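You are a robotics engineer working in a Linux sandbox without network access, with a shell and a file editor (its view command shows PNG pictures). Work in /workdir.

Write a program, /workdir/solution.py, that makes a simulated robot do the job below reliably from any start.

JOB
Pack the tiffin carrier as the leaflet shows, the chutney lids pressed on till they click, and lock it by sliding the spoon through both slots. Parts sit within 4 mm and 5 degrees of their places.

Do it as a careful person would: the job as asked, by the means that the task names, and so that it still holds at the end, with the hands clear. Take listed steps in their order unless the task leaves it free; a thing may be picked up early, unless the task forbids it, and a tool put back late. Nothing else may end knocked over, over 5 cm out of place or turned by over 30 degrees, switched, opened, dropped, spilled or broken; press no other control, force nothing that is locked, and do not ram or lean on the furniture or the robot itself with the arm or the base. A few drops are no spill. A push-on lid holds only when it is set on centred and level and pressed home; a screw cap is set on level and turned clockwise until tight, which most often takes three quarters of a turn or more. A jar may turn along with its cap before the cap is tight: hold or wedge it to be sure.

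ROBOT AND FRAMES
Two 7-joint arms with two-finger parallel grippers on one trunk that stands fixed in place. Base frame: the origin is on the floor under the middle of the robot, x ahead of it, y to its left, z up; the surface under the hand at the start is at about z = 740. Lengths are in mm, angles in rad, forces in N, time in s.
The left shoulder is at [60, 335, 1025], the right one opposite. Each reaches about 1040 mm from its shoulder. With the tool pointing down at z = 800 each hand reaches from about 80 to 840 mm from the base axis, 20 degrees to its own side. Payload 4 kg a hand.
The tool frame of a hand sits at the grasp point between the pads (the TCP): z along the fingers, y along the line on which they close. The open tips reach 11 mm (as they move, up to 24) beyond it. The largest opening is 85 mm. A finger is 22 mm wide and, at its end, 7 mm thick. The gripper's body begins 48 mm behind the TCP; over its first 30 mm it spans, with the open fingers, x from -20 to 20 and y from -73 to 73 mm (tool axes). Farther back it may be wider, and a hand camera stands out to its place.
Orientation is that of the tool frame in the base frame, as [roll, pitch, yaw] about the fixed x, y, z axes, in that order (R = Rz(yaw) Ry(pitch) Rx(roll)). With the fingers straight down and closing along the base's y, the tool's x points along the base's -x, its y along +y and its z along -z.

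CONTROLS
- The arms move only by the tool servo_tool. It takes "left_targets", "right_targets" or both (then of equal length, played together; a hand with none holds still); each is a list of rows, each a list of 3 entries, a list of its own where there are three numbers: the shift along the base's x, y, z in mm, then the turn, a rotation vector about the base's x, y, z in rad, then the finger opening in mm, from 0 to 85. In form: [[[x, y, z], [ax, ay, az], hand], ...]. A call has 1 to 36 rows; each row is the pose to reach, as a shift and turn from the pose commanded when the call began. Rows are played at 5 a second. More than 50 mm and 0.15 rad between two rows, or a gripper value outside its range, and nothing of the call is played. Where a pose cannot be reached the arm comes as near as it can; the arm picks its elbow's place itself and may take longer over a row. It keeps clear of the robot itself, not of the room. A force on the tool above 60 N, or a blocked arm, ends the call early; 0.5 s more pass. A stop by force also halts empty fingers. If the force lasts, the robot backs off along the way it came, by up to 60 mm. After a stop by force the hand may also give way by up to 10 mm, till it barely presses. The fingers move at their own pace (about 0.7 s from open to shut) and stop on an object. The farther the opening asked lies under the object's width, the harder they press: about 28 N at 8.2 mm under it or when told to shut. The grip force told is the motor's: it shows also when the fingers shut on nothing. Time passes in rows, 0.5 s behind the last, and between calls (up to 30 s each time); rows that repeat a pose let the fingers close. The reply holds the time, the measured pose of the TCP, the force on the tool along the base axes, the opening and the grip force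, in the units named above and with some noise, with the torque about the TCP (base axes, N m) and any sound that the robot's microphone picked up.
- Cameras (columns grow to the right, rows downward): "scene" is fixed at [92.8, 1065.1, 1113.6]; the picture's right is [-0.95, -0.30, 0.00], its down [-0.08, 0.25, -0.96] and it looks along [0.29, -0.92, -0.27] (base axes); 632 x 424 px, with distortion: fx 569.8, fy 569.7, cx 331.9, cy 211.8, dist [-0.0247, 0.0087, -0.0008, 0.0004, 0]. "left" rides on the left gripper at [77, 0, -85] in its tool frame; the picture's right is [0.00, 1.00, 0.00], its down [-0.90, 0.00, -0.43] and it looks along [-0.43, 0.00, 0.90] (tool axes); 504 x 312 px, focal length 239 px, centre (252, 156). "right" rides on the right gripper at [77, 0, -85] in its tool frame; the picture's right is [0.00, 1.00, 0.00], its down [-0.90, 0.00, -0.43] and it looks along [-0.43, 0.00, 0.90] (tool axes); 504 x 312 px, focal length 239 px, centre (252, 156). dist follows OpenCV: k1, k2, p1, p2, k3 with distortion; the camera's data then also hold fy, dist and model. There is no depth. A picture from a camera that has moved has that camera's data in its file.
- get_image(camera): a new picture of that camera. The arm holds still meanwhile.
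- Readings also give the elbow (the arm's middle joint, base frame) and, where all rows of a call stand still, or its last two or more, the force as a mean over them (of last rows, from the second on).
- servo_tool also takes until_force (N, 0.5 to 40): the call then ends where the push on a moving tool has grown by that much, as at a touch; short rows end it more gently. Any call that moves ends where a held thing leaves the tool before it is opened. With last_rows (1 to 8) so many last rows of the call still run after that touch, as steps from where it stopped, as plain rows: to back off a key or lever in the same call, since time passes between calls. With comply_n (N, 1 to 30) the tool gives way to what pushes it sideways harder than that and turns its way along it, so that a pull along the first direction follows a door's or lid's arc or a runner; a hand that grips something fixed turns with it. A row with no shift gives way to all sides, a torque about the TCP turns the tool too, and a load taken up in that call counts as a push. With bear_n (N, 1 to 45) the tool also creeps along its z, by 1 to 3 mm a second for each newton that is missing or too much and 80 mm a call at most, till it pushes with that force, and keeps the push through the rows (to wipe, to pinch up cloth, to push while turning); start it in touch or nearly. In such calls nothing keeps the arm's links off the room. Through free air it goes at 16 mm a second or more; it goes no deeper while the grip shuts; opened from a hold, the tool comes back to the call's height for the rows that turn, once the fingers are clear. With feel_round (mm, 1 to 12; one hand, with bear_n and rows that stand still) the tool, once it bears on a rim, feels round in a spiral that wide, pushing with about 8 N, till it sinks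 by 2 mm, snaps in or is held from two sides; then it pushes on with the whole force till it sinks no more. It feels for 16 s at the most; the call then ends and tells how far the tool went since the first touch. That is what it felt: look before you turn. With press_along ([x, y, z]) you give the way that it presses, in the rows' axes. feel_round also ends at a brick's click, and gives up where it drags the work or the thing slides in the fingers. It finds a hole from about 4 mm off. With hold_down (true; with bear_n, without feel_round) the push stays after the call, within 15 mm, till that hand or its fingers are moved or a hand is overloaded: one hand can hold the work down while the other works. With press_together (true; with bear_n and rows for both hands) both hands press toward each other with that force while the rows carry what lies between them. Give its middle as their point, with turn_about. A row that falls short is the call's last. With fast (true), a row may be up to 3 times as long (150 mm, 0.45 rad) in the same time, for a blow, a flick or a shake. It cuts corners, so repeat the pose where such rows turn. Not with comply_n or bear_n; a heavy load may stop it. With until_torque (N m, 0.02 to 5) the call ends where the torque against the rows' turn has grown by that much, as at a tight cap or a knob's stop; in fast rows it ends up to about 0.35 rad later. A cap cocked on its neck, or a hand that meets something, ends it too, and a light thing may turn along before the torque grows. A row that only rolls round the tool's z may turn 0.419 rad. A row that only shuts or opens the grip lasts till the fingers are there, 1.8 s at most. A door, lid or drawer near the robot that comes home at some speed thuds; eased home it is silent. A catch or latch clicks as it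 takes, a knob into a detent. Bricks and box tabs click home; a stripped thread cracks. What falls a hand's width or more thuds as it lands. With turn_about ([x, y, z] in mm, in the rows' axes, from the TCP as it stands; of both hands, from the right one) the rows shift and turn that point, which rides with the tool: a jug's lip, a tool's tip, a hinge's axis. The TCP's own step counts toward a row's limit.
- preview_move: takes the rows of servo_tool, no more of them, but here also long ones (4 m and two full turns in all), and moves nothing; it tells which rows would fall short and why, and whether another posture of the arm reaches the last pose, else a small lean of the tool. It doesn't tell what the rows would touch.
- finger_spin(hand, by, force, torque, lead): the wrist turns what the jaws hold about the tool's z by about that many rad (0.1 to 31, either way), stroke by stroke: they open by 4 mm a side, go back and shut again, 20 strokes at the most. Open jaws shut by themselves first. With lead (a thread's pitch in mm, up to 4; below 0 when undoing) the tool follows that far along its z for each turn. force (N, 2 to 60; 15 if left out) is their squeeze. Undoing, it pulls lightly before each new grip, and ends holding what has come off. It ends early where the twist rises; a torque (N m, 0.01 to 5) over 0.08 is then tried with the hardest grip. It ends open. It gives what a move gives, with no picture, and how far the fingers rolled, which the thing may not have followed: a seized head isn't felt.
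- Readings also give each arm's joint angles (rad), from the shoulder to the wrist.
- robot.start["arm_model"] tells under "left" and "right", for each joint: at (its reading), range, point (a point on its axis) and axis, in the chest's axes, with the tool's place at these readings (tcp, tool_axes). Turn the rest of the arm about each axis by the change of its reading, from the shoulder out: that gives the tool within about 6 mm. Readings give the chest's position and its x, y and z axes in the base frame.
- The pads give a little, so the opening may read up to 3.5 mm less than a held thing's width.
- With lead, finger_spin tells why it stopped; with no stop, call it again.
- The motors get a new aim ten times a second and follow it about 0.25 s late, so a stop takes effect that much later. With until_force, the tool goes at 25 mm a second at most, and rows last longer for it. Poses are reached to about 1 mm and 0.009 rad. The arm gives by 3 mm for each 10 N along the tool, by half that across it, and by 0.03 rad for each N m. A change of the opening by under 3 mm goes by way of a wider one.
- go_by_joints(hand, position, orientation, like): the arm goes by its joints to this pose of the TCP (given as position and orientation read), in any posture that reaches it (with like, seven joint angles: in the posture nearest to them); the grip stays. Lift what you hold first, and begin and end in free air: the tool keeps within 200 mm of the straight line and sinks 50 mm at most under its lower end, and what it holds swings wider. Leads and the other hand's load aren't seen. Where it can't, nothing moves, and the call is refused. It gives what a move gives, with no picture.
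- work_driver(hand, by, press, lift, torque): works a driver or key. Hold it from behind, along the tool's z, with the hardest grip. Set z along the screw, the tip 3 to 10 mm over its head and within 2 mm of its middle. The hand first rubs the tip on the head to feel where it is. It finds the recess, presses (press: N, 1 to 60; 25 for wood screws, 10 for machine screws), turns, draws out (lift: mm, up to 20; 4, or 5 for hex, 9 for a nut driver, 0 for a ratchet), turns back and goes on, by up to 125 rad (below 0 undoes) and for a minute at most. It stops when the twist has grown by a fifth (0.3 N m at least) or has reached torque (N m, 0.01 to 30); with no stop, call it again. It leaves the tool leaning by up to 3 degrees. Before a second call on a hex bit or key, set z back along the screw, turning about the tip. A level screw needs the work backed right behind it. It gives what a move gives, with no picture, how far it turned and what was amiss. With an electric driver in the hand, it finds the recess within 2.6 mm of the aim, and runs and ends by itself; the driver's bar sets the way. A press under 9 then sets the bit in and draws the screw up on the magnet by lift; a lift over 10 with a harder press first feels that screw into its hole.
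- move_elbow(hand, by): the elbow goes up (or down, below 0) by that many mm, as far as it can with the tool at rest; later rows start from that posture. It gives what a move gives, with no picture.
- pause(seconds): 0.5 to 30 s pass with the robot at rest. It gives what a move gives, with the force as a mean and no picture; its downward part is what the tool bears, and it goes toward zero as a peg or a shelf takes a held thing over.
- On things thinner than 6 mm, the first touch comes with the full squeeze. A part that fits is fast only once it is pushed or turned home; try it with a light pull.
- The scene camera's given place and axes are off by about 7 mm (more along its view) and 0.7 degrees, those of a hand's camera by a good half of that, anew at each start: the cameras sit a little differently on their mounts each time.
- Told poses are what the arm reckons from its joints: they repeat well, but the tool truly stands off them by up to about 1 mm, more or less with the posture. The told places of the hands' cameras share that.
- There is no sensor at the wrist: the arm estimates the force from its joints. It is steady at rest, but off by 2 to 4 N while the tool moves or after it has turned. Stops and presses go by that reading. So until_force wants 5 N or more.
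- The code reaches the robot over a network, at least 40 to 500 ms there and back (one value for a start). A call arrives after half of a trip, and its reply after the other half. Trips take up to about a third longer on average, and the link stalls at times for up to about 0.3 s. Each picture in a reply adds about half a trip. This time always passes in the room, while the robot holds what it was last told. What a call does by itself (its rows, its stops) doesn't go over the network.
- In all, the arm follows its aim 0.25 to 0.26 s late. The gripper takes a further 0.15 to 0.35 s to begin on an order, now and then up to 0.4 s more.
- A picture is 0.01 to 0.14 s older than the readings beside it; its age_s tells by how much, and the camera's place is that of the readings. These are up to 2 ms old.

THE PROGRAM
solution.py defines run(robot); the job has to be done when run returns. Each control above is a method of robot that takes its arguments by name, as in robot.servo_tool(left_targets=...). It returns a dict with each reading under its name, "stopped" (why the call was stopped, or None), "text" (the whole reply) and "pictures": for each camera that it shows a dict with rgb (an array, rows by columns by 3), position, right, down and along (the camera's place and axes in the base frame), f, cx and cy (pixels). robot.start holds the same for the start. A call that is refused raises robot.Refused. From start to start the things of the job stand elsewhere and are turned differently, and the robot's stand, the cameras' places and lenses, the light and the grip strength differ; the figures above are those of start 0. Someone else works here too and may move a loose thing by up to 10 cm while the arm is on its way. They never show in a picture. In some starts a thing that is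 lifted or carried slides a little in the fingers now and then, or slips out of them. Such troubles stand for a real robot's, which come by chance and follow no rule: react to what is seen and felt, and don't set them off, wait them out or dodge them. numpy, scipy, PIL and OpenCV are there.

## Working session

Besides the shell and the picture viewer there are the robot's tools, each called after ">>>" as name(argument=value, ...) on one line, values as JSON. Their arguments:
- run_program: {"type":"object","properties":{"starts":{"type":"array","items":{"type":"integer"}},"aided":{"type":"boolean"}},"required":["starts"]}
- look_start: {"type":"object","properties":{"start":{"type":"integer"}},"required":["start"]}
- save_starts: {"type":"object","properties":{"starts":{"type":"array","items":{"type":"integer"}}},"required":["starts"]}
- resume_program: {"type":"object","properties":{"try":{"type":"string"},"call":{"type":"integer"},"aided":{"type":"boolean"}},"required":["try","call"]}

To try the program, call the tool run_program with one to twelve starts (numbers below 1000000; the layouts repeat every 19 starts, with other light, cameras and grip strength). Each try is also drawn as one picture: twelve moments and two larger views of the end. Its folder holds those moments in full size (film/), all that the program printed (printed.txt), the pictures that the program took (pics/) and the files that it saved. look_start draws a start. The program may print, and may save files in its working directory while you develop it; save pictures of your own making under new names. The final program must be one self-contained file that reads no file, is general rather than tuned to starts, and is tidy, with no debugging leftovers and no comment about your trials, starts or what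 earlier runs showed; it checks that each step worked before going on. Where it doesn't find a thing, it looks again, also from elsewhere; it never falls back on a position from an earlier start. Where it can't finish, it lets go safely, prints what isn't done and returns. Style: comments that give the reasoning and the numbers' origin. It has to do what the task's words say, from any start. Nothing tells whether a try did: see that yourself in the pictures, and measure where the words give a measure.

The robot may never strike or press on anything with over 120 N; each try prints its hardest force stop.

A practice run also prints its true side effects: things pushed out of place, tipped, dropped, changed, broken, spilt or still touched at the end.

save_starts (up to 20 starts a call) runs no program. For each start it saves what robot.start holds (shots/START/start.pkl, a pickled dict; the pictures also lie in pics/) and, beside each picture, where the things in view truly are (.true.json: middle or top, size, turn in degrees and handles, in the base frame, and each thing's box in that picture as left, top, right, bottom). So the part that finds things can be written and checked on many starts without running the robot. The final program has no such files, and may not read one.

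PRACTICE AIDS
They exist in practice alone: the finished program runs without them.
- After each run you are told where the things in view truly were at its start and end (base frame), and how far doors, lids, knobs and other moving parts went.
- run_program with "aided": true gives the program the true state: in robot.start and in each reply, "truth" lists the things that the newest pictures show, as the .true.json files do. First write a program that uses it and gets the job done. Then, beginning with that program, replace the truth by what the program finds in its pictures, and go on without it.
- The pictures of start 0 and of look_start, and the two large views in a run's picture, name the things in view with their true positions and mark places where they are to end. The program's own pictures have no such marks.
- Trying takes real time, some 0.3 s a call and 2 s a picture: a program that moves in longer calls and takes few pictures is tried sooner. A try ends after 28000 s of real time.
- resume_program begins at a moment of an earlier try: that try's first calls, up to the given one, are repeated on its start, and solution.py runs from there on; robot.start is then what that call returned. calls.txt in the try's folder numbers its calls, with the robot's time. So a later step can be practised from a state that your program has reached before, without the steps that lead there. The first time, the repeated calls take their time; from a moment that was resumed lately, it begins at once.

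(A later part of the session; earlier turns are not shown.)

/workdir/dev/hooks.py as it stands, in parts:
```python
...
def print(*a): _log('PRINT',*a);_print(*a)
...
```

>>> run_program(starts=[0,1,2,3,4,5,6,7,8,9,10,11], aided=true)

```text
start 0: the program ran to its end; ended at 1475 s after 763 calls; force stops 0; side effects: none; picture: runs/019_start0/film.png
truly, at the start (base frame, mm): tiffin frame middle [383.0, 121.0, 845.0], turned 9.0 degrees; red-banded tin middle [474.0, 320.0, 772.0], turned -90.0 degrees; yellow-banded tin middle [324.0, 490.0, 772.0], turned -90.0 degrees; green-banded tin middle [324.0, 320.0, 772.0], turned -90.0 degrees; fried pakoda middle [249.0, 191.0, 752.0], turned -59.0 degrees; fried pakoda middle [219.0, -120.0, 752.0], turned 81.0 degrees; fried pakoda middle [570.0, -154.0, 752.0], turned -3.0 degrees; fried pakoda middle [313.0, -73.0, 756.0], turned 120.0 degrees; fried pakoda middle [257.0, 85.0, 752.0], turned 91.0 degrees; fried pakoda middle [271.0, -16.0, 756.0], turned -101.0 degrees; hard-boiled egg middle [526.0, -372.0, 760.0], turned 33.0 degrees; hard-boiled egg middle [247.0, -362.0, 760.0], turned -73.0 degrees; mint chutney pot middle [433.0, -24.0, 760.0], turned -147.0 degrees; tomato chutney pot middle [437.0, -107.0, 760.0], turned -90.0 degrees; tiffin lid middle [474.0, 490.0, 755.0], turned -90.0 degrees; locking spoon middle [501.0, -144.0, 757.0], turned -90.0 degrees
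truly, at the end (base frame, mm): tiffin frame middle [383.0, 121.0, 845.0], turned 9.0 degrees; red-banded tin middle [383.0, 121.0, 774.0], turned -170.0 degrees; yellow-banded tin middle [324.0, 490.0, 772.0], turned -90.0 degrees; green-banded tin middle [324.0, 320.0, 772.0], turned -90.0 degrees; fried pakoda middle [388.0, 77.0, 764.0], turned -76.0 degrees; fried pakoda middle [219.0, -120.0, 752.0], turned 81.0 degrees; fried pakoda middle [570.0, -154.0, 752.0], turned -3.0 degrees; fried pakoda middle [422.0, 104.0, 764.0], turned -17.0 degrees; fried pakoda middle [347.0, 94.0, 764.0], turned -143.0 degrees; fried pakoda middle [271.0, -16.0, 756.0], turned -101.0 degrees; hard-boiled egg middle [526.0, -372.0, 760.0], turned 33.0 degrees; hard-boiled egg middle [247.0, -362.0, 760.0], turned -73.0 degrees; mint chutney pot middle [433.0, -24.0, 760.0], turned -147.0 degrees; tomato chutney pot middle [437.0, -107.0, 760.0], turned -90.0 degrees; tiffin lid middle [474.0, 490.0, 755.0], turned -90.0 degrees; locking spoon middle [501.0, -144.0, 757.0], turned -90.0 degrees
the pakoda slipped out of the fingers
sim 1474.7 real 3689 pics 91

start 1: the program ran to its end; ended at 1475 s after 809 calls; force stops 0; side effects: none; picture: runs/019_start1/film.png
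truly, at the start (base frame, mm): tiffin frame middle [488.0, 157.0, 845.0], turned -94.0 degrees; red-banded tin middle [524.0, 370.0, 772.0], turned -90.0 degrees; yellow-banded tin middle [374.0, 540.0, 772.0], turned -90.0 degrees; green-banded tin middle [374.0, 370.0, 772.0], turned -90.0 degrees; fried pakoda middle [341.0, 17.0, 756.0], turned -90.0 degrees; fried pakoda middle [399.0, -298.0, 752.0], turned 21.0 degrees; fried pakoda middle [277.0, 68.0, 752.0], turned 155.0 degrees; fried pakoda middle [369.0, -135.0, 756.0], turned -8.0 degrees; fried pakoda middle [312.0, 133.0, 752.0], turned 143.0 degrees; fried pakoda middle [274.0, -111.0, 752.0], turned -172.0 degrees; hard-boiled egg middle [416.0, -61.0, 764.0], turned -61.0 degrees; hard-boiled egg middle [667.0, -259.0, 760.0], turned 170.0 degrees; mint chutney pot middle [613.0, -131.0, 756.0], turned -123.0 degrees; tomato chutney pot middle [419.0, 17.0, 760.0], turned 115.0 degrees; tiffin lid middle [524.0, 540.0, 755.0], turned -90.0 degrees; locking spoon middle [551.0, -94.0, 757.0], turned -90.0 degrees
truly, at the end (base frame, mm): tiffin frame middle [488.0, 157.0, 845.0], turned -94.0 degrees; red-banded tin middle [487.0, 157.0, 774.0], turned -95.0 degrees; yellow-banded tin middle [374.0, 540.0, 772.0], turned -90.0 degrees; green-banded tin middle [374.0, 370.0, 772.0], turned -90.0 degrees; fried pakoda middle [341.0, 17.0, 756.0], turned -90.0 degrees; fried pakoda middle [531.0, 154.0, 764.0], turned 3.0 degrees; fried pakoda middle [277.0, 68.0, 752.0], turned 155.0 degrees; fried pakoda middle [369.0, -135.0, 756.0], turned -8.0 degrees; fried pakoda middle [515.0, 195.0, 764.0], turned 65.0 degrees; fried pakoda middle [506.0, 117.0, 764.0], turned -58.0 degrees; hard-boiled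 egg middle [416.0, -61.0, 764.0], turned -61.0 degrees; hard-boiled egg middle [667.0, -259.0, 760.0], turned 170.0 degrees; mint chutney pot middle [613.0, -131.0, 756.0], turned -123.0 degrees; tomato chutney pot middle [419.0, 17.0, 760.0], turned 115.0 degrees; tiffin lid middle [524.0, 540.0, 755.0], turned -90.0 degrees; locking spoon middle [551.0, -94.0, 757.0], turned -90.0 degrees
the left hand did not get there: stopped in row 5 (left hand): the held thing left the tool; the commanded pose is now the measured one
sim 1474.7 real 3428 pics 98

start 2: the program ran to its end; ended at 1468 s after 772 calls; force stops 0; side effects: none; picture: runs/019_start2/film.png
truly, at the start (base frame, mm): tiffin frame middle [459.0, 270.0, 845.0], turned -90.0 degrees; red-banded tin middle [505.0, 463.0, 772.0], turned -89.0 degrees; yellow-banded tin middle [352.0, 631.0, 772.0], turned -89.0 degrees; green-banded tin middle [355.0, 461.0, 772.0], turned -89.0 degrees; fried pakoda middle [251.0, 144.0, 752.0], turned -54.0 degrees; fried pakoda middle [305.0, -199.0, 752.0], turned 94.0 degrees; fried pakoda middle [572.0, 281.0, 752.0], turned 157.0 degrees; fried pakoda middle [322.0, 324.0, 752.0], turned 113.0 degrees; fried pakoda middle [403.0, 57.0, 756.0], turned 178.0 degrees; fried pakoda middle [349.0, 7.0, 756.0], turned 155.0 degrees; hard-boiled egg middle [574.0, -172.0, 760.0], turned -166.0 degrees; hard-boiled egg middle [480.0, 43.0, 764.0], turned -137.0 degrees; mint chutney pot middle [273.0, 31.0, 756.0], turned -116.0 degrees; tomato chutney pot middle [308.0, 242.0, 756.0], turned 20.0 degrees; tiffin lid middle [502.0, 633.0, 755.0], turned -89.0 degrees; locking spoon middle [551.0, 6.0, 757.0], turned -90.0 degrees
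truly, at the end (base frame, mm): tiffin frame middle [459.0, 270.0, 845.0], turned -90.0 degrees; red-banded tin middle [459.0, 270.0, 774.0], turned -89.0 degrees; yellow-banded tin middle [352.0, 631.0, 772.0], turned -89.0 degrees; green-banded tin middle [355.0, 461.0, 772.0], turned -89.0 degrees; fried pakoda middle [504.0, 268.0, 764.0], turned 17.0 degrees; fried pakoda middle [305.0, -199.0, 752.0], turned 94.0 degrees; fried pakoda middle [572.0, 281.0, 752.0], turned 157.0 degrees; fried pakoda middle [322.0, 324.0, 752.0], turned 113.0 degrees; fried pakoda middle [481.0, 232.0, 764.0], turned -52.0 degrees; fried pakoda middle [484.0, 309.0, 764.0], turned 67.0 degrees; hard-boiled egg middle [574.0, -172.0, 760.0], turned -166.0 degrees; hard-boiled egg middle [480.0, 43.0, 764.0], turned -137.0 degrees; mint chutney pot middle [273.0, 31.0, 756.0], turned -116.0 degrees; tomato chutney pot middle [308.0, 242.0, 756.0], turned 20.0 degrees; tiffin lid middle [502.0, 633.0, 755.0], turned -89.0 degrees; locking spoon middle [551.0, 6.0, 757.0], turned -90.0 degrees
sim 1468.2 real 3552 pics 90

start 3: the program ran to its end; ended at 383 s after 191 calls; force stops 0; side effects: none; picture: runs/019_start3/film.png
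truly, at the start (base frame, mm): tiffin frame middle [513.0, 226.0, 845.0], turned -101.0 degrees; red-banded tin middle [574.0, 420.0, 772.0], turned -90.0 degrees; yellow-banded tin middle [424.0, 590.0, 772.0], turned -90.0 degrees; green-banded tin middle [424.0, 420.0, 772.0], turned -90.0 degrees; fried pakoda middle [370.0, 259.0, 752.0], turned 160.0 degrees; fried pakoda middle [321.0, -115.0, 752.0], turned -12.0 degrees; fried pakoda middle [328.0, 52.0, 752.0], turned 143.0 degrees; fried pakoda middle [657.0, -38.0, 752.0], turned 22.0 degrees; fried pakoda middle [453.0, 7.0, 756.0], turned 178.0 degrees; fried pakoda middle [457.0, 78.0, 756.0], turned 155.0 degrees; hard-boiled egg middle [573.0, -263.0, 760.0], turned -128.0 degrees; hard-boiled egg middle [401.0, -135.0, 764.0], turned -102.0 degrees; mint chutney pot middle [368.0, 167.0, 756.0], turned 130.0 degrees; tomato chutney pot middle [537.0, -7.0, 760.0], turned -90.0 degrees; tiffin lid middle [574.0, 590.0, 755.0], turned -90.0 degrees; locking spoon middle [601.0, -44.0, 757.0], turned -90.0 degrees
truly, at the end (base frame, mm): tiffin frame middle [513.0, 226.0, 845.0], turned -101.0 degrees; red-banded tin middle [513.0, 226.0, 774.0], turned -101.0 degrees; yellow-banded tin middle [424.0, 590.0, 772.0], turned -90.0 degrees; green-banded tin middle [424.0, 420.0, 772.0], turned -90.0 degrees; fried pakoda middle [370.0, 259.0, 752.0], turned 160.0 degrees; fried pakoda middle [526.0, 186.0, 764.0], turned -73.0 degrees; fried pakoda middle [328.0, 52.0, 752.0], turned 143.0 degrees; fried pakoda middle [657.0, -38.0, 752.0], turned 22.0 degrees; fried pakoda middle [464.0, -33.0, 754.0], turned -157.0 degrees; fried pakoda middle [457.0, 78.0, 756.0], turned 155.0 degrees; hard-boiled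 egg middle [573.0, -263.0, 760.0], turned -128.0 degrees; hard-boiled egg middle [401.0, -135.0, 764.0], turned -102.0 degrees; mint chutney pot middle [368.0, 167.0, 756.0], turned 130.0 degrees; tomato chutney pot middle [537.0, -7.0, 760.0], turned -90.0 degrees; tiffin lid middle [574.0, 590.0, 755.0], turned -90.0 degrees; locking spoon middle [601.0, -44.0, 757.0], turned -90.0 degrees
the pakoda slipped out of the fingers
solution.py:102: RuntimeWarning: invalid value encountered in arcsin
  return -np.arcsin(self.R[2, 0])
DEG)),round(_time.time()-t));return l,p
                                                                                                                                                                                              ~~~~~^^^^^^^^^^^^^^^^
ValueError: cannot convert float NaN to integer

sim 383.3 real 1012 pics 38

start 4: the program ran to its end; ended at 1491 s after 716 calls; force stops 0; side effects: none; picture: runs/019_start4/film.png
truly, at the start (base frame, mm): tiffin frame middle [420.0, 116.0, 845.0], turned -91.0 degrees; red-banded tin middle [470.0, 310.0, 772.0], turned -90.0 degrees; yellow-banded tin middle [319.0, 479.0, 772.0], turned -90.0 degrees; green-banded tin middle [320.0, 309.0, 772.0], turned -90.0 degrees; fried pakoda middle [223.0, 112.0, 752.0], turned 20.0 degrees; fried pakoda middle [369.0, -365.0, 752.0], turned -179.0 degrees; fried pakoda middle [235.0, 172.0, 752.0], turned 166.0 degrees; fried pakoda middle [541.0, 27.0, 752.0], turned -108.0 degrees; fried pakoda middle [280.0, 90.0, 752.0], turned -91.0 degrees; fried pakoda middle [578.0, -139.0, 752.0], turned -12.0 degrees; hard-boiled egg middle [229.0, -264.0, 760.0], turned -66.0 degrees; hard-boiled egg middle [445.0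, -344.0, 760.0], turned -8.0 degrees; mint chutney pot middle [577.0, -214.0, 756.0], turned -55.0 degrees; tomato chutney pot middle [223.0, -107.0, 756.0], turned -163.0 degrees; tiffin lid middle [469.0, 480.0, 755.0], turned -90.0 degrees; locking spoon middle [501.0, -144.0, 757.0], turned -90.0 degrees
truly, at the end (base frame, mm): tiffin frame middle [420.0, 116.0, 845.0], turned -91.0 degrees; red-banded tin middle [421.0, 117.0, 774.0], turned -90.0 degrees; yellow-banded tin middle [319.0, 479.0, 772.0], turned -90.0 degrees; green-banded tin middle [320.0, 309.0, 772.0], turned -90.0 degrees; fried pakoda middle [447.0, 156.0, 764.0], turned 64.0 degrees; fried pakoda middle [369.0, -365.0, 752.0], turned -179.0 degrees; fried pakoda middle [443.0, 76.0, 764.0], turned -55.0 degrees; fried pakoda middle [541.0, 27.0, 752.0], turned -108.0 degrees; fried pakoda middle [465.0, 117.0, 764.0], turned 18.0 degrees; fried pakoda middle [578.0, -139.0, 752.0], turned -12.0 degrees; hard-boiled egg middle [229.0, -264.0, 760.0], turned -66.0 degrees; hard-boiled egg middle [445.0, -344.0, 760.0], turned -8.0 degrees; mint chutney pot middle [577.0, -214.0, 756.0], turned -55.0 degrees; tomato chutney pot middle [223.0, -107.0, 756.0], turned -163.0 degrees; tiffin lid middle [469.0, 480.0, 755.0], turned -90.0 degrees; locking spoon middle [501.0, -144.0, 757.0], turned -90.0 degrees
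the red tin slipped out of the fingers
the red tin has shifted in the fingers
the pakoda slipped out of the fingers
the left arm has wound itself up
sim 1490.9 real 3610 pics 102

start 5: the program ran to its end; ended at 1461 s after 819 calls; force stops 0; side effects: none; picture: runs/019_start5/film.png
truly, at the start (base frame, mm): tiffin frame middle [573.0, 219.0, 845.0], turned -94.0 degrees; red-banded tin middle [574.0, 420.0, 772.0], turned -90.0 degrees; yellow-banded tin middle [424.0, 590.0, 772.0], turned -90.0 degrees; green-banded tin middle [424.0, 420.0, 772.0], turned -90.0 degrees; fried pakoda middle [402.0, 211.0, 752.0], turned -150.0 degrees; fried pakoda middle [471.0, -241.0, 752.0], turned 123.0 degrees; fried pakoda middle [383.0, 65.0, 756.0], turned -16.0 degrees; fried pakoda middle [476.0, -87.0, 756.0], turned 6.0 degrees; fried pakoda middle [331.0, 281.0, 752.0], turned 103.0 degrees; fried pakoda middle [465.0, 8.0, 756.0], turned 160.0 degrees; hard-boiled egg middle [679.0, -54.0, 760.0], turned -57.0 degrees; hard-boiled egg middle [361.0, -261.0, 760.0], turned 45.0 degrees; mint chutney pot middle [525.0, 78.0, 760.0], turned 146.0 degrees; tomato chutney pot middle [542.0, -239.0, 756.0], turned -2.0 degrees; tiffin lid middle [574.0, 590.0, 755.0], turned -90.0 degrees; locking spoon middle [601.0, -44.0, 757.0], turned -90.0 degrees
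truly, at the end (base frame, mm): tiffin frame middle [573.0, 219.0, 845.0], turned -94.0 degrees; red-banded tin middle [574.0, 217.0, 774.0], turned -95.0 degrees; yellow-banded tin middle [424.0, 590.0, 772.0], turned -90.0 degrees; green-banded tin middle [424.0, 420.0, 772.0], turned -90.0 degrees; fried pakoda middle [590.0, 175.0, 764.0], turned -61.0 degrees; fried pakoda middle [471.0, -241.0, 752.0], turned 123.0 degrees; fried pakoda middle [617.0, 216.0, 764.0], turned 1.0 degrees; fried pakoda middle [476.0, -87.0, 756.0], turned 6.0 degrees; fried pakoda middle [599.0, 256.0, 764.0], turned 60.0 degrees; fried pakoda middle [465.0, 8.0, 756.0], turned 160.0 degrees; hard-boiled egg middle [679.0, -54.0, 760.0], turned -57.0 degrees; hard-boiled egg middle [361.0, -261.0, 760.0], turned 45.0 degrees; mint chutney pot middle [525.0, 78.0, 760.0], turned 146.0 degrees; tomato chutney pot middle [542.0, -239.0, 756.0], turned -2.0 degrees; tiffin lid middle [574.0, 590.0, 755.0], turned -90.0 degrees; locking spoon middle [601.0, -44.0, 757.0], turned -90.0 degrees
the pakoda slipped out of the fingers
sim 1461.0 real 3513 pics 97

start 6: the program ran to its end; ended at 1505 s after 683 calls; force stops 0; side effects: none; picture: runs/019_start6/film.png
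truly, at the start (base frame, mm): tiffin frame middle [558.0, 176.0, 845.0], turned -95.0 degrees; red-banded tin middle [598.0, 365.0, 772.0], turned -91.0 degrees; yellow-banded tin middle [450.0, 537.0, 772.0], turned -91.0 degrees; green-banded tin middle [448.0, 367.0, 772.0], turned -91.0 degrees; fried pakoda middle [676.0, 178.0, 752.0], turned -8.0 degrees; fried pakoda middle [419.0, -6.0, 756.0], turned 71.0 degrees; fried pakoda middle [404.0, 91.0, 752.0], turned 84.0 degrees; fried pakoda middle [585.0, -68.0, 756.0], turned 48.0 degrees; fried pakoda middle [418.0, 222.0, 752.0], turned -138.0 degrees; fried pakoda middle [726.0, -138.0, 752.0], turned 78.0 degrees; hard-boiled egg middle [510.0, -185.0, 764.0], turned 99.0 degrees; hard-boiled egg middle [413.0, -268.0, 760.0], turned -117.0 degrees; mint chutney pot middle [356.0, -116.0, 756.0], turned 18.0 degrees; tomato chutney pot middle [504.0, -303.0, 756.0], turned -10.0 degrees; tiffin lid middle [600.0, 535.0, 755.0], turned -91.0 degrees; locking spoon middle [651.0, -93.0, 757.0], turned -90.0 degrees
truly, at the end (base frame, mm): tiffin frame middle [558.0, 176.0, 845.0], turned -95.0 degrees; red-banded tin middle [559.0, 176.0, 774.0], turned -96.0 degrees; yellow-banded tin middle [450.0, 537.0, 772.0], turned -91.0 degrees; green-banded tin middle [448.0, 367.0, 772.0], turned -91.0 degrees; fried pakoda middle [601.0, 174.0, 764.0], turned -2.0 degrees; fried pakoda middle [419.0, -6.0, 756.0], turned 71.0 degrees; fried pakoda middle [581.0, 133.0, 764.0], turned -74.0 degrees; fried pakoda middle [585.0, -68.0, 756.0], turned 48.0 degrees; fried pakoda middle [418.0, 222.0, 752.0], turned -138.0 degrees; fried pakoda middle [584.0, 213.0, 764.0], turned 59.0 degrees; hard-boiled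 egg middle [510.0, -185.0, 764.0], turned 99.0 degrees; hard-boiled egg middle [413.0, -268.0, 760.0], turned -117.0 degrees; mint chutney pot middle [356.0, -116.0, 756.0], turned 18.0 degrees; tomato chutney pot middle [504.0, -303.0, 756.0], turned -10.0 degrees; tiffin lid middle [600.0, 535.0, 755.0], turned -91.0 degrees; locking spoon middle [651.0, -93.0, 757.0], turned -90.0 degrees
the left hand did not get there: stopped in row 5 (left hand): the held thing left the tool; the commanded pose is now the measured one
sim 1505.2 real 3498 pics 84

start 7: the program ran to its end; ended at 1494 s after 782 calls; force stops 0; side effects: none; picture: runs/019_start7/film.png
truly, at the start (base frame, mm): tiffin frame middle [463.0, 228.0, 845.0], turned -90.0 degrees; red-banded tin middle [524.0, 420.0, 772.0], turned -90.0 degrees; yellow-banded tin middle [374.0, 590.0, 772.0], turned -90.0 degrees; green-banded tin middle [374.0, 420.0, 772.0], turned -90.0 degrees; fried pakoda middle [575.0, 173.0, 752.0], turned -53.0 degrees; fried pakoda middle [259.0, 278.0, 752.0], turned 140.0 degrees; fried pakoda middle [400.0, -247.0, 752.0], turned 110.0 degrees; fried pakoda middle [441.0, 0.0, 756.0], turned 123.0 degrees; fried pakoda middle [346.0, 232.0, 752.0], turned -70.0 degrees; fried pakoda middle [344.0, -304.0, 752.0], turned -84.0 degrees; hard-boiled egg middle [345.0, -142.0, 764.0], turned -90.0 degrees; hard-boiled egg middle [363.0, -65.0, 764.0], turned -116.0 degrees; mint chutney pot middle [274.0, 23.0, 756.0], turned -136.0 degrees; tomato chutney pot middle [280.0, 197.0, 756.0], turned -165.0 degrees; tiffin lid middle [524.0, 590.0, 755.0], turned -90.0 degrees; locking spoon middle [551.0, -43.0, 757.0], turned -90.0 degrees
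truly, at the end (base frame, mm): tiffin frame middle [462.0, 227.0, 845.0], turned -90.0 degrees; red-banded tin middle [461.0, 228.0, 774.0], turned -90.0 degrees; yellow-banded tin middle [374.0, 590.0, 772.0], turned -90.0 degrees; green-banded tin middle [374.0, 420.0, 772.0], turned -90.0 degrees; fried pakoda middle [503.0, 227.0, 764.0], turned 14.0 degrees; fried pakoda middle [259.0, 278.0, 752.0], turned 140.0 degrees; fried pakoda middle [483.0, 269.0, 764.0], turned 58.0 degrees; fried pakoda middle [441.0, 0.0, 756.0], turned 123.0 degrees; fried pakoda middle [346.0, 232.0, 752.0], turned -70.0 degrees; fried pakoda middle [480.0, 189.0, 764.0], turned -53.0 degrees; hard-boiled egg middle [345.0, -142.0, 764.0], turned -90.0 degrees; hard-boiled egg middle [363.0, -65.0, 764.0], turned -116.0 degrees; mint chutney pot middle [274.0, 23.0, 756.0], turned -136.0 degrees; tomato chutney pot middle [280.0, 197.0, 756.0], turned -165.0 degrees; tiffin lid middle [524.0, 590.0, 755.0], turned -90.0 degrees; locking spoon middle [551.0, -43.0, 757.0], turned -90.0 degrees
the pakoda slipped out of the fingers
the pakoda is not where it was
sim 1493.6 real 3414 pics 100

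start 8: the program ran to its end; ended at 1489 s after 724 calls; force stops 0; side effects: none; picture: runs/019_start8/film.png
truly, at the start (base frame, mm): tiffin frame middle [505.0, 52.0, 845.0], turned -90.0 degrees; red-banded tin middle [574.0, 270.0, 772.0], turned -90.0 degrees; yellow-banded tin middle [424.0, 440.0, 772.0], turned -90.0 degrees; green-banded tin middle [424.0, 270.0, 772.0], turned -90.0 degrees; fried pakoda middle [368.0, 52.0, 752.0], turned 25.0 degrees; fried pakoda middle [411.0, -73.0, 756.0], turned -78.0 degrees; fried pakoda middle [319.0, -197.0, 752.0], turned 92.0 degrees; fried pakoda middle [628.0, 29.0, 752.0], turned 106.0 degrees; fried pakoda middle [378.0, -8.0, 752.0], turned 65.0 degrees; fried pakoda middle [310.0, -115.0, 752.0], turned 41.0 degrees; hard-boiled egg middle [455.0, -406.0, 760.0], turned -113.0 degrees; hard-boiled egg middle [516.0, -319.0, 764.0], turned -6.0 degrees; mint chutney pot middle [537.0, -85.0, 760.0], turned -90.0 degrees; tomato chutney pot middle [674.0, -231.0, 756.0], turned -71.0 degrees; tiffin lid middle [574.0, 440.0, 755.0], turned -90.0 degrees; locking spoon middle [601.0, -193.0, 757.0], turned -90.0 degrees
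truly, at the end (base frame, mm): tiffin frame middle [505.0, 52.0, 845.0], turned -90.0 degrees; red-banded tin middle [506.0, 53.0, 774.0], turned -90.0 degrees; yellow-banded tin middle [424.0, 440.0, 772.0], turned -90.0 degrees; green-banded tin middle [424.0, 270.0, 772.0], turned -90.0 degrees; fried pakoda middle [532.0, 14.0, 764.0], turned -54.0 degrees; fried pakoda middle [411.0, -73.0, 756.0], turned -78.0 degrees; fried pakoda middle [319.0, -197.0, 752.0], turned 92.0 degrees; fried pakoda middle [628.0, 29.0, 752.0], turned 106.0 degrees; fried pakoda middle [528.0, 95.0, 764.0], turned 58.0 degrees; fried pakoda middle [551.0, 52.0, 764.0], turned 7.0 degrees; hard-boiled egg middle [455.0, -406.0, 760.0], turned -113.0 degrees; hard-boiled egg middle [516.0, -319.0, 764.0], turned -6.0 degrees; mint chutney pot middle [537.0, -85.0, 760.0], turned -90.0 degrees; tomato chutney pot middle [674.0, -231.0, 756.0], turned -71.0 degrees; tiffin lid middle [574.0, 440.0, 755.0], turned -90.0 degrees; locking spoon middle [601.0, -193.0, 757.0], turned -90.0 degrees
the red tin slipped out of the fingers
sim 1489.4 real 3465 pics 91

start 9: the program ran to its end; ended at 1200 s after 537 calls; force stops 0; side effects: tiffin pakoda broken; picture: runs/019_start9/film.png
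truly, at the start (base frame, mm): tiffin frame middle [406.0, 211.0, 845.0], turned -96.0 degrees; red-banded tin middle [474.0, 420.0, 772.0], turned -90.0 degrees; yellow-banded tin middle [324.0, 590.0, 772.0], turned -90.0 degrees; green-banded tin middle [324.0, 420.0, 772.0], turned -90.0 degrees; fried pakoda middle [291.0, 67.0, 756.0], turned -90.0 degrees; fried pakoda middle [439.0, -253.0, 752.0], turned -14.0 degrees; fried pakoda middle [218.0, -27.0, 752.0], turned -167.0 degrees; fried pakoda middle [364.0, 20.0, 756.0], turned -147.0 degrees; fried pakoda middle [633.0, -39.0, 752.0], turned 87.0 degrees; fried pakoda middle [227.0, -91.0, 752.0], turned 126.0 degrees; hard-boiled egg middle [227.0, -174.0, 761.0], turned 9.0 degrees; hard-boiled egg middle [367.0, -142.0, 764.0], turned -90.0 degrees; mint chutney pot middle [360.0, -254.0, 756.0], turned -79.0 degrees; tomato chutney pot middle [279.0, 215.0, 756.0], turned 14.0 degrees; tiffin lid middle [474.0, 590.0, 755.0], turned -90.0 degrees; locking spoon middle [501.0, -43.0, 757.0], turned -90.0 degrees
truly, at the end (base frame, mm): tiffin frame middle [406.0, 211.0, 845.0], turned -96.0 degrees; red-banded tin middle [406.0, 210.0, 774.0], turned -95.0 degrees; yellow-banded tin middle [324.0, 590.0, 772.0], turned -90.0 degrees; green-banded tin middle [324.0, 420.0, 772.0], turned -90.0 degrees; fried pakoda middle [291.0, 67.0, 756.0], turned -90.0 degrees; fried pakoda middle [424.0, 171.0, 764.0], turned -66.0 degrees; fried pakoda middle [451.0, 12.0, 756.0], turned -139.0 degrees; fried pakoda middle [633.0, -39.0, 752.0], turned 87.0 degrees; fried pakoda middle [227.0, -91.0, 752.0], turned 126.0 degrees; hard-boiled egg middle [227.0, -174.0, 761.0], turned 9.0 degrees; hard-boiled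 egg middle [367.0, -142.0, 764.0], turned -90.0 degrees; mint chutney pot middle [360.0, -254.0, 756.0], turned -79.0 degrees; tomato chutney pot middle [279.0, 215.0, 756.0], turned 14.0 degrees; tiffin lid middle [474.0, 590.0, 755.0], turned -90.0 degrees; locking spoon middle [501.0, -43.0, 757.0], turned -90.0 degrees; green pot lid middle [442.0, -153.0, 749.0], turned -90.0 degrees
the pakoda slipped out of the fingers
the pakoda is not where it was
the fingers did not close on the pakoda
the fingers did not close on the pakoda
the fingers did not close on the pakoda
the fingers did not close on the pakoda
the fingers did not close on the pakoda
the fingers did not close on the pakoda
Not done: fill, trials
sim 1200.2 real 2917 pics 97

start 10: the program ran to its end; ended at 1476 s after 712 calls; force stops 0; side effects: none; picture: runs/019_start10/film.png
truly, at the start (base frame, mm): tiffin frame middle [491.0, 220.0, 845.0], turned 111.0 degrees; red-banded tin middle [569.0, 422.0, 772.0], turned -90.0 degrees; yellow-banded tin middle [419.0, 592.0, 772.0], turned -90.0 degrees; green-banded tin middle [419.0, 422.0, 772.0], turned -90.0 degrees; fried pakoda middle [348.0, 288.0, 752.0], turned 37.0 degrees; fried pakoda middle [467.0, -144.0, 756.0], turned 90.0 degrees; fried pakoda middle [542.0, -132.0, 756.0], turned -95.0 degrees; fried pakoda middle [323.0, 7.0, 752.0], turned -40.0 degrees; fried pakoda middle [630.0, 258.0, 752.0], turned 69.0 degrees; fried pakoda middle [414.0, -70.0, 756.0], turned -38.0 degrees; hard-boiled egg middle [395.0, -142.0, 764.0], turned -90.0 degrees; hard-boiled egg middle [680.0, -63.0, 760.0], turned -73.0 degrees; mint chutney pot middle [526.0, 79.0, 760.0], turned -5.0 degrees; tomato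 chutney pot middle [398.0, -253.0, 756.0], turned -166.0 degrees; tiffin lid middle [569.0, 592.0, 755.0], turned -90.0 degrees; locking spoon middle [601.0, -44.0, 757.0], turned -90.0 degrees
truly, at the end (base frame, mm): tiffin frame middle [491.0, 220.0, 845.0], turned 111.0 degrees; red-banded tin middle [490.0, 221.0, 774.0], turned -69.0 degrees; yellow-banded tin middle [419.0, 592.0, 772.0], turned -90.0 degrees; green-banded tin middle [419.0, 422.0, 772.0], turned -90.0 degrees; fried pakoda middle [499.0, 266.0, 764.0], turned 77.0 degrees; fried pakoda middle [467.0, -144.0, 756.0], turned 90.0 degrees; fried pakoda middle [523.0, 193.0, 764.0], turned -33.0 degrees; fried pakoda middle [323.0, 7.0, 752.0], turned -40.0 degrees; fried pakoda middle [531.0, 237.0, 764.0], turned 41.0 degrees; fried pakoda middle [414.0, -70.0, 756.0], turned -38.0 degrees; hard-boiled egg middle [395.0, -142.0, 764.0], turned -90.0 degrees; hard-boiled egg middle [680.0, -63.0, 760.0], turned -73.0 degrees; mint chutney pot middle [526.0, 79.0, 760.0], turned -6.0 degrees; tomato chutney pot middle [398.0, -253.0, 756.0], turned -166.0 degrees; tiffin lid middle [569.0, 592.0, 755.0], turned -90.0 degrees; locking spoon middle [601.0, -44.0, 757.0], turned -90.0 degrees
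sim 1475.8 real 3329 pics 86

start 11: the program ran to its end; ended at 1479 s after 737 calls; force stops 0; side effects: none; picture: runs/019_start11/film.png
truly, at the start (base frame, mm): tiffin frame middle [411.0, 108.0, 845.0], turned -80.0 degrees; red-banded tin middle [456.0, 308.0, 772.0], turned -93.0 degrees; yellow-banded tin middle [316.0, 487.0, 772.0], turned -93.0 degrees; green-banded tin middle [306.0, 317.0, 772.0], turned -93.0 degrees; fried pakoda middle [252.0, 132.0, 752.0], turned -67.0 degrees; fried pakoda middle [529.0, 45.0, 752.0], turned 1.0 degrees; fried pakoda middle [577.0, -147.0, 752.0], turned 95.0 degrees; fried pakoda middle [289.0, -193.0, 756.0], turned 174.0 degrees; fried pakoda middle [353.0, -93.0, 756.0], turned 178.0 degrees; fried pakoda middle [287.0, -63.0, 756.0], turned -7.0 degrees; hard-boiled egg middle [567.0, -216.0, 760.0], turned 168.0 degrees; hard-boiled egg middle [367.0, -242.0, 764.0], turned -90.0 degrees; mint chutney pot middle [552.0, -350.0, 756.0], turned 148.0 degrees; tomato chutney pot middle [425.0, -63.0, 760.0], turned -113.0 degrees; tiffin lid middle [465.0, 478.0, 755.0], turned -93.0 degrees; locking spoon middle [501.0, -143.0, 757.0], turned -90.0 degrees
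truly, at the end (base frame, mm): tiffin frame middle [411.0, 108.0, 845.0], turned -80.0 degrees; red-banded tin middle [410.0, 107.0, 774.0], turned -80.0 degrees; yellow-banded tin middle [316.0, 487.0, 772.0], turned -93.0 degrees; green-banded tin middle [306.0, 317.0, 772.0], turned -93.0 degrees; fried pakoda middle [451.0, 113.0, 764.0], turned 32.0 degrees; fried pakoda middle [529.0, 45.0, 752.0], turned 1.0 degrees; fried pakoda middle [430.0, 149.0, 764.0], turned 59.0 degrees; fried pakoda middle [289.0, -193.0, 756.0], turned 174.0 degrees; fried pakoda middle [353.0, -93.0, 756.0], turned 178.0 degrees; fried pakoda middle [440.0, 71.0, 764.0], turned -43.0 degrees; hard-boiled egg middle [567.0, -216.0, 760.0], turned 168.0 degrees; hard-boiled egg middle [367.0, -242.0, 764.0], turned -90.0 degrees; mint chutney pot middle [552.0, -350.0, 756.0], turned 148.0 degrees; tomato chutney pot middle [425.0, -63.0, 760.0], turned -113.0 degrees; tiffin lid middle [465.0, 478.0, 755.0], turned -93.0 degrees; locking spoon middle [501.0, -143.0, 757.0], turned -90.0 degrees
the right hand did not get there: stopped in row 3 (right hand): the held thing left the tool; the commanded pose is now the measured one
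sim 1478.6 real 3461 pics 90
```

```bash
cd /workdir && cat > dev/t69.py <<'EOF'
import re,glob,sys,numpy as np
rows=[]
for f in sorted(glob.glob(f'/workdir/runs/{sys.argv[1]}/log.txt')):
    for l in open(f):
        if ' TRIAL ' in l:
            k=l.split('TRIAL ')[1];n=[float(x) for x in re.findall(r'-?\d+\.?\d*',k)]
            rows.append((k[0],f.split('start')[1].split('/')[0],*n))
for kind in sorted({r[0] for r in rows}):
    R=[r for r in rows if r[0]==kind];A=np.array([r[2:] for r in R])
    # b yaw pitch roll cost w wantx wanty wantyaw tx ty tyaw tilt sx sy
    print(kind,len(R))
    for r,a in sorted(zip(R,A),key=lambda q:(abs(q[1][2])>3,q[1][8])):
        print(f" s{r[1]} b{a[0]:.0f} y{a[1]:.0f} p{a[2]:.0f} want {a[6]:.1f},{a[7]:.1f} {a[8]:.0f} got {a[9]:.1f},{a[10]:.1f} {a[11]:.0f} t{a[12]:.0f}")
EOF
python dev/t69.py '019*'; grep -c NOPLAN runs/019*/log.txt | tr '\n' ' ' | sed 's/runs.019_//g; s/.log.txt//g'
```

```text
E 87
 s0 b1 y122 p0 want 0.1,3.5 -7 got 1.2,2.6 -4 t0
 s6 b2 y-162 p0 want 2.7,1.1 -6 got 4.8,2.5 -5 t0
 s6 b2 y179 p0 want -1.1,1.1 -6 got -2.2,1.8 -3 t0
 s4 b2 y141 p0 want 3.5,-0.6 -4 got 3.0,-1.0 -1 t0
 s6 b1 y100 p0 want 0.6,1.8 7 got 0.2,1.4 -1 t0
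 s0 b0 y-86 p20 want 1.4,2.0 -25 got 2.6,3.1 -6 t0
 s0 b0 y-80 p20 want -2.3,-2.7 -25 got -1.2,-2.9 -3 t0
 s0 b1 y93 p20 want 1.0,-0.7 -25 got 3.2,0.1 -4 t0
 s1 b2 y-153 p10 want 2.5,2.6 -25 got 4.7,4.4 -10 t0
 s10 b1 y99 p20 want 2.1,-1.6 -25 got 5.2,-1.3 -10 t0
 s10 b2 y139 p5 want 2.1,-0.8 -25 got 4.1,-0.6 -3 t0
 s11 b0 y-74 p20 want -0.7,4.5 -25 got 1.1,4.3 -8 t0
 s11 b2 y-177 p15 want -2.9,-2.3 -25 got -3.3,-1.4 -2 t0
 s11 b2 y-175 p15 want -1.4,-1.1 -25 got -2.1,-0.6 -3 t0
 s2 b2 y-142 p5 want -0.3,1.2 -25 got -3.0,2.0 -13 t0
 s5 b2 y161 p10 want -3.0,1.4 -25 got -2.1,0.8 -1 t0
 s5 b1 y89 p20 want -2.4,1.9 -25 got -0.6,0.8 -4 t0
 s6 b0 y-177 p-20 want -1.6,-3.5 -25 got 2.0,-5.3 -7 t0
 s7 b0 y-106 p20 want -2.0,-1.2 -25 got -1.9,-1.2 -2 t0
 s7 b0 y-88 p20 want -1.1,-1.1 -25 got 0.7,-2.7 -1 t0
 s8 b0 y-60 p20 want -0.8,2.3 -25 got 2.0,3.5 -5 t0
 s8 b0 y-71 p20 want -0.6,3.6 -25 got 0.3,4.5 -8 t0
 s8 b0 y-83 p20 want -1.8,-1.6 -25 got -0.2,-2.2 -1 t0
 s2 b1 y97 p20 want -0.5,-0.8 -10 got -0.4,-1.4 -2 t0
 s4 b2 y158 p15 want -1.8,-0.5 -10 got -2.0,-0.0 -2 t0
 s6 b2 y-147 p-5 want 2.5,0.2 -10 got 4.1,-0.6 -5 t0
 s10 b0 y177 p-20 want -1.3,-1.3 -9 got -0.2,-1.4 0 t0
 s10 b1 y78 p20 want 0.3,-1.3 -9 got 2.1,-0.7 -5 t0
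 s7 b2 y-174 p10 want 0.5,2.6 -9 got 0.0,0.0 0 t0
 s0 b2 y-137 p10 want 0.2,0.4 -8 got 2.0,5.7 -2 t0
 s11 b2 y144 p10 want -3.3,1.6 -8 got -1.8,1.3 -1 t0
 s4 b1 y70 p20 want -0.1,-1.6 -8 got 0.3,-4.5 -6 t0
 s5 b0 y-84 p20 want -0.6,3.1 -8 got -0.1,4.5 -4 t0
 s6 b0 y-70 p20 want -1.9,4.7 -8 got 0.7,4.1 -4 t0
 s6 b2 y174 p15 want -2.6,0.6 -8 got -3.0,-0.3 -4 t0
 s8 b0 y-69 p20 want -1.5,3.3 -8 got -0.2,3.6 -3 t0
 s5 b2 y121 p10 want 0.2,-0.5 -7 got 1.2,-1.9 -1 t0
 s5 b0 y-80 p20 want -1.8,-4.9 -7 got -1.2,-4.9 -1 t0
 s0 b1 y100 p20 want -1.8,-3.3 -6 got -1.8,-3.8 -5 t0
 s1 b1 y87 p20 want -0.0,-2.1 -6 got 0.9,-3.0 -2 t0
 s10 b0 y-88 p20 want -0.8,5.9 -6 got -0.7,5.8 -5 t0
 s10 b0 y-103 p20 want -3.6,-2.3 -6 got -1.7,-2.6 -1 t0
 s2 b2 y115 p5 want 2.6,-2.8 -6 got 2.0,-2.0 -4 t0
 s4 b0 y174 p-20 want -2.8,-4.1 -6 got 0.0,0.0 0 t0
 s7 b1 y98 p15 want 1.9,0.3 -6 got 2.2,0.1 -4 t0
 s8 b2 y131 p5 want 0.8,-0.6 -6 got 1.0,-0.0 -2 t0
 s0 b0 y-106 p20 want -2.0,3.2 -5 got -2.3,1.9 -2 t0
 s10 b0 y-87 p10 want 4.6,1.4 -5 got 4.4,0.9 -4 t0
 s2 b0 y-101 p15 want -1.1,-0.8 -5 got -0.5,-0.9 -1 t0
 s4 b0 y-86 p20 want -1.3,-1.3 -5 got -0.1,-2.2 -1 t0
 s6 b1 y77 p20 want -0.9,-4.8 -5 got -0.7,-4.2 -3 t0
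 s8 b1 y78 p20 want 2.0,-3.9 -5 got 3.4,-3.8 -4 t0
 s1 b0 y-91 p20 want 1.2,3.4 -4 got -0.1,4.5 -5 t0
 s2 b2 y177 p15 want 1.2,-2.0 -4 got 1.0,-2.0 -2 t0
 s5 b2 y-178 p-5 want -0.7,1.3 4 got -2.2,2.8 3 t0
 s0 b0 y-85 p20 want -1.1,-4.1 5 got -0.2,-5.0 1 t0
 s10 b1 y89 p20 want -3.0,4.2 5 got -2.7,4.7 4 t0
 s11 b1 y-179 p-20 want -0.7,5.4 6 got 0.6,1.3 0 t0
 s6 b1 y-178 p-20 want -2.0,3.7 6 got -2.1,4.6 5 t0
 s0 b1 y81 p20 want -0.5,-3.7 7 got -0.5,-4.4 4 t0
 s10 b0 y-103 p15 want -3.6,-2.2 7 got -3.9,-3.1 4 t0
 s11 b0 y-112 p15 want -3.4,-1.5 7 got -2.7,-1.6 2 t0
 s2 b1 y101 p20 want -1.3,-1.3 7 got -0.4,-1.4 4 t0
 s4 b1 y103 p15 want 1.1,0.4 7 got 0.0,0.0 0 t0
 s5 b1 y62 p20 want -0.4,-2.6 7 got 0.9,-3.0 5 t0
 s0 b0 y-84 p20 want 0.4,1.3 8 got 0.5,2.2 1 t0
 s1 b2 y140 p5 want 3.7,-2.6 8 got 4.2,-2.7 6 t0
 s10 b1 y85 p20 want -0.7,-4.6 8 got -0.4,-4.1 7 t0
 s11 b1 y104 p15 want -1.8,1.6 8 got -0.3,0.9 0 t0
 s11 b1 y84 p20 want -0.7,-1.4 8 got 0.1,-3.2 3 t0
 s0 b1 y100 p20 want -2.4,-3.2 9 got -3.1,-3.3 7 t0
 s0 b1 y85 p20 want -0.1,4.6 9 got -0.4,4.1 4 t0
 s1 b1 y94 p20 want -2.7,3.6 9 got -3.7,3.5 7 t0
 s6 b0 y-74 p20 want -1.1,2.1 9 got 0.7,4.1 4 t0
 s2 b0 y-84 p20 want -1.9,-1.6 10 got -2.9,-2.9 4 t0
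 s5 b1 y73 p20 want -0.4,-4.2 10 got -0.2,-5.0 8 t0
 s1 b0 y-115 p10 want 2.3,-2.9 25 got 4.1,-3.0 5 t0
 s1 b1 y88 p10 want 2.7,-0.7 25 got 2.8,-0.5 4 t0
 s1 b0 y-101 p20 want -3.4,-2.0 25 got -3.5,-2.7 10 t0
 s10 b0 y-84 p20 want -2.3,-2.1 25 got -0.5,-4.2 4 t0
 s2 b1 y59 p20 want 1.6,3.7 25 got 1.7,1.0 4 t0
 s4 b1 y83 p15 want 2.0,-1.2 25 got 3.6,-0.1 5 t0
 s5 b2 y-156 p5 want 4.1,3.4 25 got 5.8,3.4 6 t0
 s5 b0 y-95 p15 want 2.1,-0.6 25 got 3.2,-2.7 10 t0
 s5 b2 y-140 p10 want 2.3,2.9 25 got 1.8,3.2 -1 t0
 s6 b1 y87 p15 want 1.9,-0.5 25 got 4.2,-0.7 5 t0
 s8 b0 y-76 p20 want -0.6,-2.8 25 got -1.7,-4.8 15 t0
P 25
 s0 b2 y180 p0 want 4.4,1.0 -25 got 1.2,0.8 -1 t0
 s0 b2 y-5 p0 want -1.8,-4.0 -25 got 1.1,-5.3 -5 t0
 s2 b2 y175 p0 want -1.4,-0.2 -25 got 1.0,-1.0 -1 t0
 s0 b2 y180 p0 want -1.0,-0.2 -10 got -0.8,1.2 3 t0
 s7 b2 y165 p0 want -2.0,0.7 -8 got -1.0,-0.0 1 t0
 s8 b2 y0 p0 want 3.4,-1.5 -8 got 3.0,-2.0 -1 t0
 s10 b2 y165 p0 want -2.2,1.1 -7 got -1.9,0.7 2 t0
 s7 b2 y175 p0 want 3.3,1.0 -6 got 1.0,1.0 3 t0
 s10 b2 y165 p0 want -1.5,0.8 -5 got -0.6,1.3 3 t0
 s2 b2 y165 p0 want 1.4,-1.6 -5 got 1.0,-1.0 2 t0
 s10 b2 y175 p0 want 3.6,2.4 -4 got 1.3,0.6 3 t0
 s7 b2 y170 p0 want 3.8,-1.6 5 got 2.0,0.0 7 t0
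 s5 b2 y170 p0 want 1.2,2.5 7 got 0.8,3.1 7 t0
 s6 b2 y170 p0 want 0.8,0.3 7 got 0.9,1.1 9 t0
 s8 b2 y-10 p0 want -1.7,-0.1 8 got -1.0,1.0 6 t0
 s2 b2 y170 p0 want 5.5,-2.5 25 got 3.0,-1.0 14 t0
 s1 b1 y170 p-30 want 0.8,-1.5 -8 got 0.3,-2.2 -5 t0
 s1 b0 y170 p-22 want 2.8,-2.5 -8 got 2.8,-3.5 -3 t0
 s2 b1 y180 p-22 want -3.6,1.9 -7 got -0.1,2.2 2 t0
 s11 b0 y-175 p-30 want -1.1,-1.9 -5 got 0.9,-2.1 -1 t0
 s11 b0 y-160 p-30 want -2.7,-3.2 -4 got 0.9,-2.1 1 t0
 s5 b1 y170 p-30 want 0.1,-2.3 -4 got 1.4,-3.9 -2 t0
 s2 b0 y-170 p-30 want -3.4,0.3 4 got 0.6,3.1 4 t0
 s10 b0 y-170 p-30 want -0.7,1.6 5 got -0.2,5.0 5 t0
 s11 b0 y175 p-22 want -2.0,1.0 6 got 0.0,0.0 1 t0
V 47
 s0 b2 y-175 p0 want 2.8,-3.3 -25 got 2.4,-3.5 -5 t0
 s11 b2 y5 p0 want 0.3,-0.9 -25 got 0.8,-1.2 -3 t0
 s2 b2 y170 p0 want -2.0,2.0 -25 got -1.0,0.0 -4 t0
 s6 b2 y175 p0 want -3.4,-2.6 -25 got -1.6,-4.2 -5 t0
 s6 b2 y-170 p0 want 4.9,2.0 -25 got 0.8,2.1 0 t0
 s4 b2 y-20 p0 want -1.5,1.9 -10 got -1.0,1.0 -4 t0
 s2 b2 y165 p0 want 2.0,2.7 -9 got 1.0,2.0 1 t0
 s0 b2 y170 p0 want -1.6,3.4 -8 got -0.6,2.1 0 t0
 s11 b2 y0 p0 want 0.5,0.8 -7 got 0.4,2.0 -1 t0
 s2 b2 y170 p0 want 1.0,2.8 -7 got 0.0,1.0 -1 t0
 s8 b2 y175 p0 want 0.2,-1.6 -7 got -0.0,-1.0 -1 t0
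 s10 b2 y170 p0 want 3.2,1.0 -6 got 1.3,0.6 3 t0
 s6 b2 y175 p0 want -2.4,-0.3 -6 got -2.0,-0.2 0 t0
 s7 b2 y170 p0 want 1.6,0.4 -6 got -0.0,1.0 1 t0
 s8 b2 y170 p0 want -1.8,-0.2 -6 got -1.0,1.0 1 t0
 s2 b2 y165 p0 want -1.9,-1.1 -5 got -2.0,-1.0 1 t0
 s8 b2 y-5 p0 want 2.6,-1.5 -5 got 2.0,-1.0 0 t0
 s8 b2 y-10 p0 want -0.4,-0.7 -5 got -0.0,-1.0 1 t0
 s11 b2 y160 p0 want 2.0,0.7 -4 got 1.0,-0.2 0 t0
 s2 b2 y175 p0 want -1.3,0.9 5 got -2.0,1.0 3 t0
 s1 b2 y-175 p0 want -2.1,4.7 6 got -2.5,4.8 6 t0
 s5 b2 y180 p0 want 2.3,0.6 6 got 1.0,0.1 6 t0
 s10 b2 y-5 p0 want 1.1,0.3 9 got 0.4,0.9 8 t0
 s6 b2 y175 p0 want 3.0,2.0 9 got 1.7,3.2 9 t0
 s1 b2 y170 p0 want 1.1,1.4 25 got 0.8,3.1 22 t0
 s11 b2 y-20 p0 want 3.5,-2.5 25 got 1.6,-2.3 22 t0
 s1 b2 y175 p8 want -2.6,-1.6 -25 got -2.8,-3.2 -10 t0
 s8 b0 y-170 p-30 want -2.5,-2.4 -9 got 2.6,-1.5 0 t0
 s0 b1 y165 p-30 want -1.6,3.8 -8 got 1.2,2.6 -3 t0
 s5 b1 y170 p-30 want -1.3,0.4 -8 got 0.0,0.0 -4 t0
 s11 b0 y180 p-22 want -1.6,-1.7 -7 got 0.3,-4.2 0 t0
 s7 b0 y-175 p-22 want -0.3,4.2 -7 got 1.0,1.7 3 t0
 s2 b1 y180 p-22 want -3.8,1.2 -6 got 1.4,-0.4 1 t0
 s10 b0 y180 p-22 want 0.0,3.3 -5 got 1.0,2.0 1 t0
 s2 b0 y-165 p-30 want 0.9,2.0 -5 got 3.2,1.6 1 t0
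 s2 b1 y175 p-22 want -4.0,-1.8 -5 got 0.1,-2.2 -1 t0
 s5 b1 y170 p-30 want -0.5,4.1 -5 got 2.2,3.9 -3 t0
 s5 b1 y175 p-22 want -3.4,3.2 -5 got -0.9,3.0 -3 t0
 s8 b1 y-170 p-22 want -2.4,2.5 -5 got -0.1,2.2 2 t0
 s1 b1 y175 p-30 want 0.3,-0.2 -4 got 1.4,-0.2 -3 t0
 s1 b1 y-170 p-22 want -0.4,2.3 -4 got -0.1,3.6 0 t0
 s2 b1 y175 p-22 want -4.0,1.0 -4 got 0.0,0.0 -1 t0
 s5 b1 y-175 p-22 want -0.7,3.7 4 got 1.6,4.7 7 t0
 s0 b1 y-175 p-22 want -0.1,0.1 5 got 0.6,1.3 6 t0
 s0 b0 y175 p-22 want 2.4,-1.1 6 got 2.9,-1.2 8 t0
 s7 b1 y-175 p-22 want -4.2,2.1 6 got 0.7,2.7 2 t0
 s1 b1 y180 p-22 want -0.0,-3.3 7 got 1.4,-3.9 9 t0
W 41
 s1 b2 y-175 p0 want -2.8,-0.4 -25 got -0.8,-2.1 -6 t0
 s5 b2 y180 p0 want 0.8,-1.9 -25 got 0.3,-4.0 -8 t0
 s5 b2 y180 p0 want -2.3,-0.9 -25 got 0.2,-3.0 -4 t0
 s1 b2 y-175 p0 want 1.0,1.4 -10 got 0.0,0.0 -2 t0
 s11 b2 y-20 p0 want -2.2,-1.4 -10 got 0.8,-1.2 0 t0
 s0 b2 y-5 p0 want -1.3,0.4 -9 got -1.0,0.2 -4 t0
 s1 b2 y170 p0 want -1.4,-4.7 -9 got -0.6,-5.1 -3 t0
 s10 b2 y-15 p0 want -3.2,-0.6 -8 got -1.7,-1.5 -1 t0
 s1 b2 y180 p0 want -0.2,4.0 -7 got 0.7,4.1 -3 t0
 s1 b2 y175 p0 want -3.3,-1.2 -7 got -2.8,-2.2 0 t0
 s8 b2 y-5 p0 want 0.8,2.9 -7 got 0.0,3.0 -3 t0
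 s1 b2 y180 p0 want -1.8,0.2 -6 got -0.9,-1.1 0 t0
 s5 b2 y175 p0 want -5.9,-1.7 -6 got -3.8,-2.3 -2 t0
 s7 b2 y170 p0 want -1.0,1.8 -6 got -0.0,1.0 -1 t0
 s5 b2 y175 p0 want -1.1,2.9 -5 got -0.2,3.0 -3 t0
 s2 b2 y165 p0 want 0.0,2.3 -4 got -1.0,1.0 0 t0
 s7 b2 y170 p0 want 2.2,-1.9 -4 got 1.0,-2.0 -1 t0
 s8 b2 y170 p0 want 1.4,-0.4 -4 got 1.0,-1.0 0 t0
 s5 b2 y175 p0 want -0.8,-1.2 5 got -1.0,-0.1 3 t0
 s6 b2 y175 p0 want -0.6,-1.6 6 got -1.8,-2.2 4 t0
 s11 b2 y-5 p0 want 3.2,0.1 7 got 2.1,0.6 7 t0
 s1 b2 y175 p0 want 1.1,-0.7 9 got 0.0,0.0 6 t0
 s10 b2 y170 p0 want 1.0,-1.8 10 got -1.7,-1.5 3 t0
 s0 b2 y-15 p0 want -0.0,-1.1 25 got -1.3,-1.8 18 t0
 s2 b2 y160 p0 want 3.6,-0.7 25 got 2.0,-1.0 18 t0
 s4 b2 y-15 p0 want 3.1,2.7 25 got 3.0,2.0 25 t0
 s10 b0 y-165 p-30 want 1.1,-3.6 -9 got 1.2,-1.6 -2 t0
 s7 b0 y180 p-22 want 1.8,0.9 -9 got -0.4,1.4 1 t0
 s11 b1 y170 p-30 want -1.7,-1.3 -8 got 1.0,-2.8 -14 t0
 s7 b0 y-170 p-30 want -1.4,-0.3 -7 got 0.4,-1.4 2 t0
 s8 b1 y175 p-30 want -1.9,-0.1 -6 got 0.9,0.5 -2 t0
 s7 b1 y175 p-30 want -4.1,-2.3 -4 got -0.8,-2.7 -2 t0
 s10 b0 y175 p-22 want -0.7,-0.1 4 got -0.8,-0.6 5 t0
 s4 b1 y-175 p-22 want -1.1,-1.2 4 got -0.5,0.9 7 t0
 s7 b0 y175 p-22 want -1.7,-0.4 5 got -0.5,-0.9 2 t0
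 s7 b0 y175 p-22 want -2.2,-1.8 5 got -0.5,-0.9 3 t0
 s11 b0 y-170 p-30 want -1.9,4.4 7 got -0.4,4.2 9 t0
 s1 b0 y-175 p-30 want -2.7,-0.6 8 got -1.8,0.8 1 t0
 s4 b0 y-170 p-30 want -2.7,2.4 10 got 1.0,4.0 9 t0
 s8 b0 y-165 p-30 want -3.5,-0.7 10 got -0.9,0.5 1 t0
 s8 b0 y-170 p-30 want -3.2,-0.8 10 got 0.5,0.9 7 t0
start0:8 start1:7 start10:6 start11:13 start2:8 start3:0 start4:2 start5:13 start6:7 start7:5 start8:9 start9:0 
```

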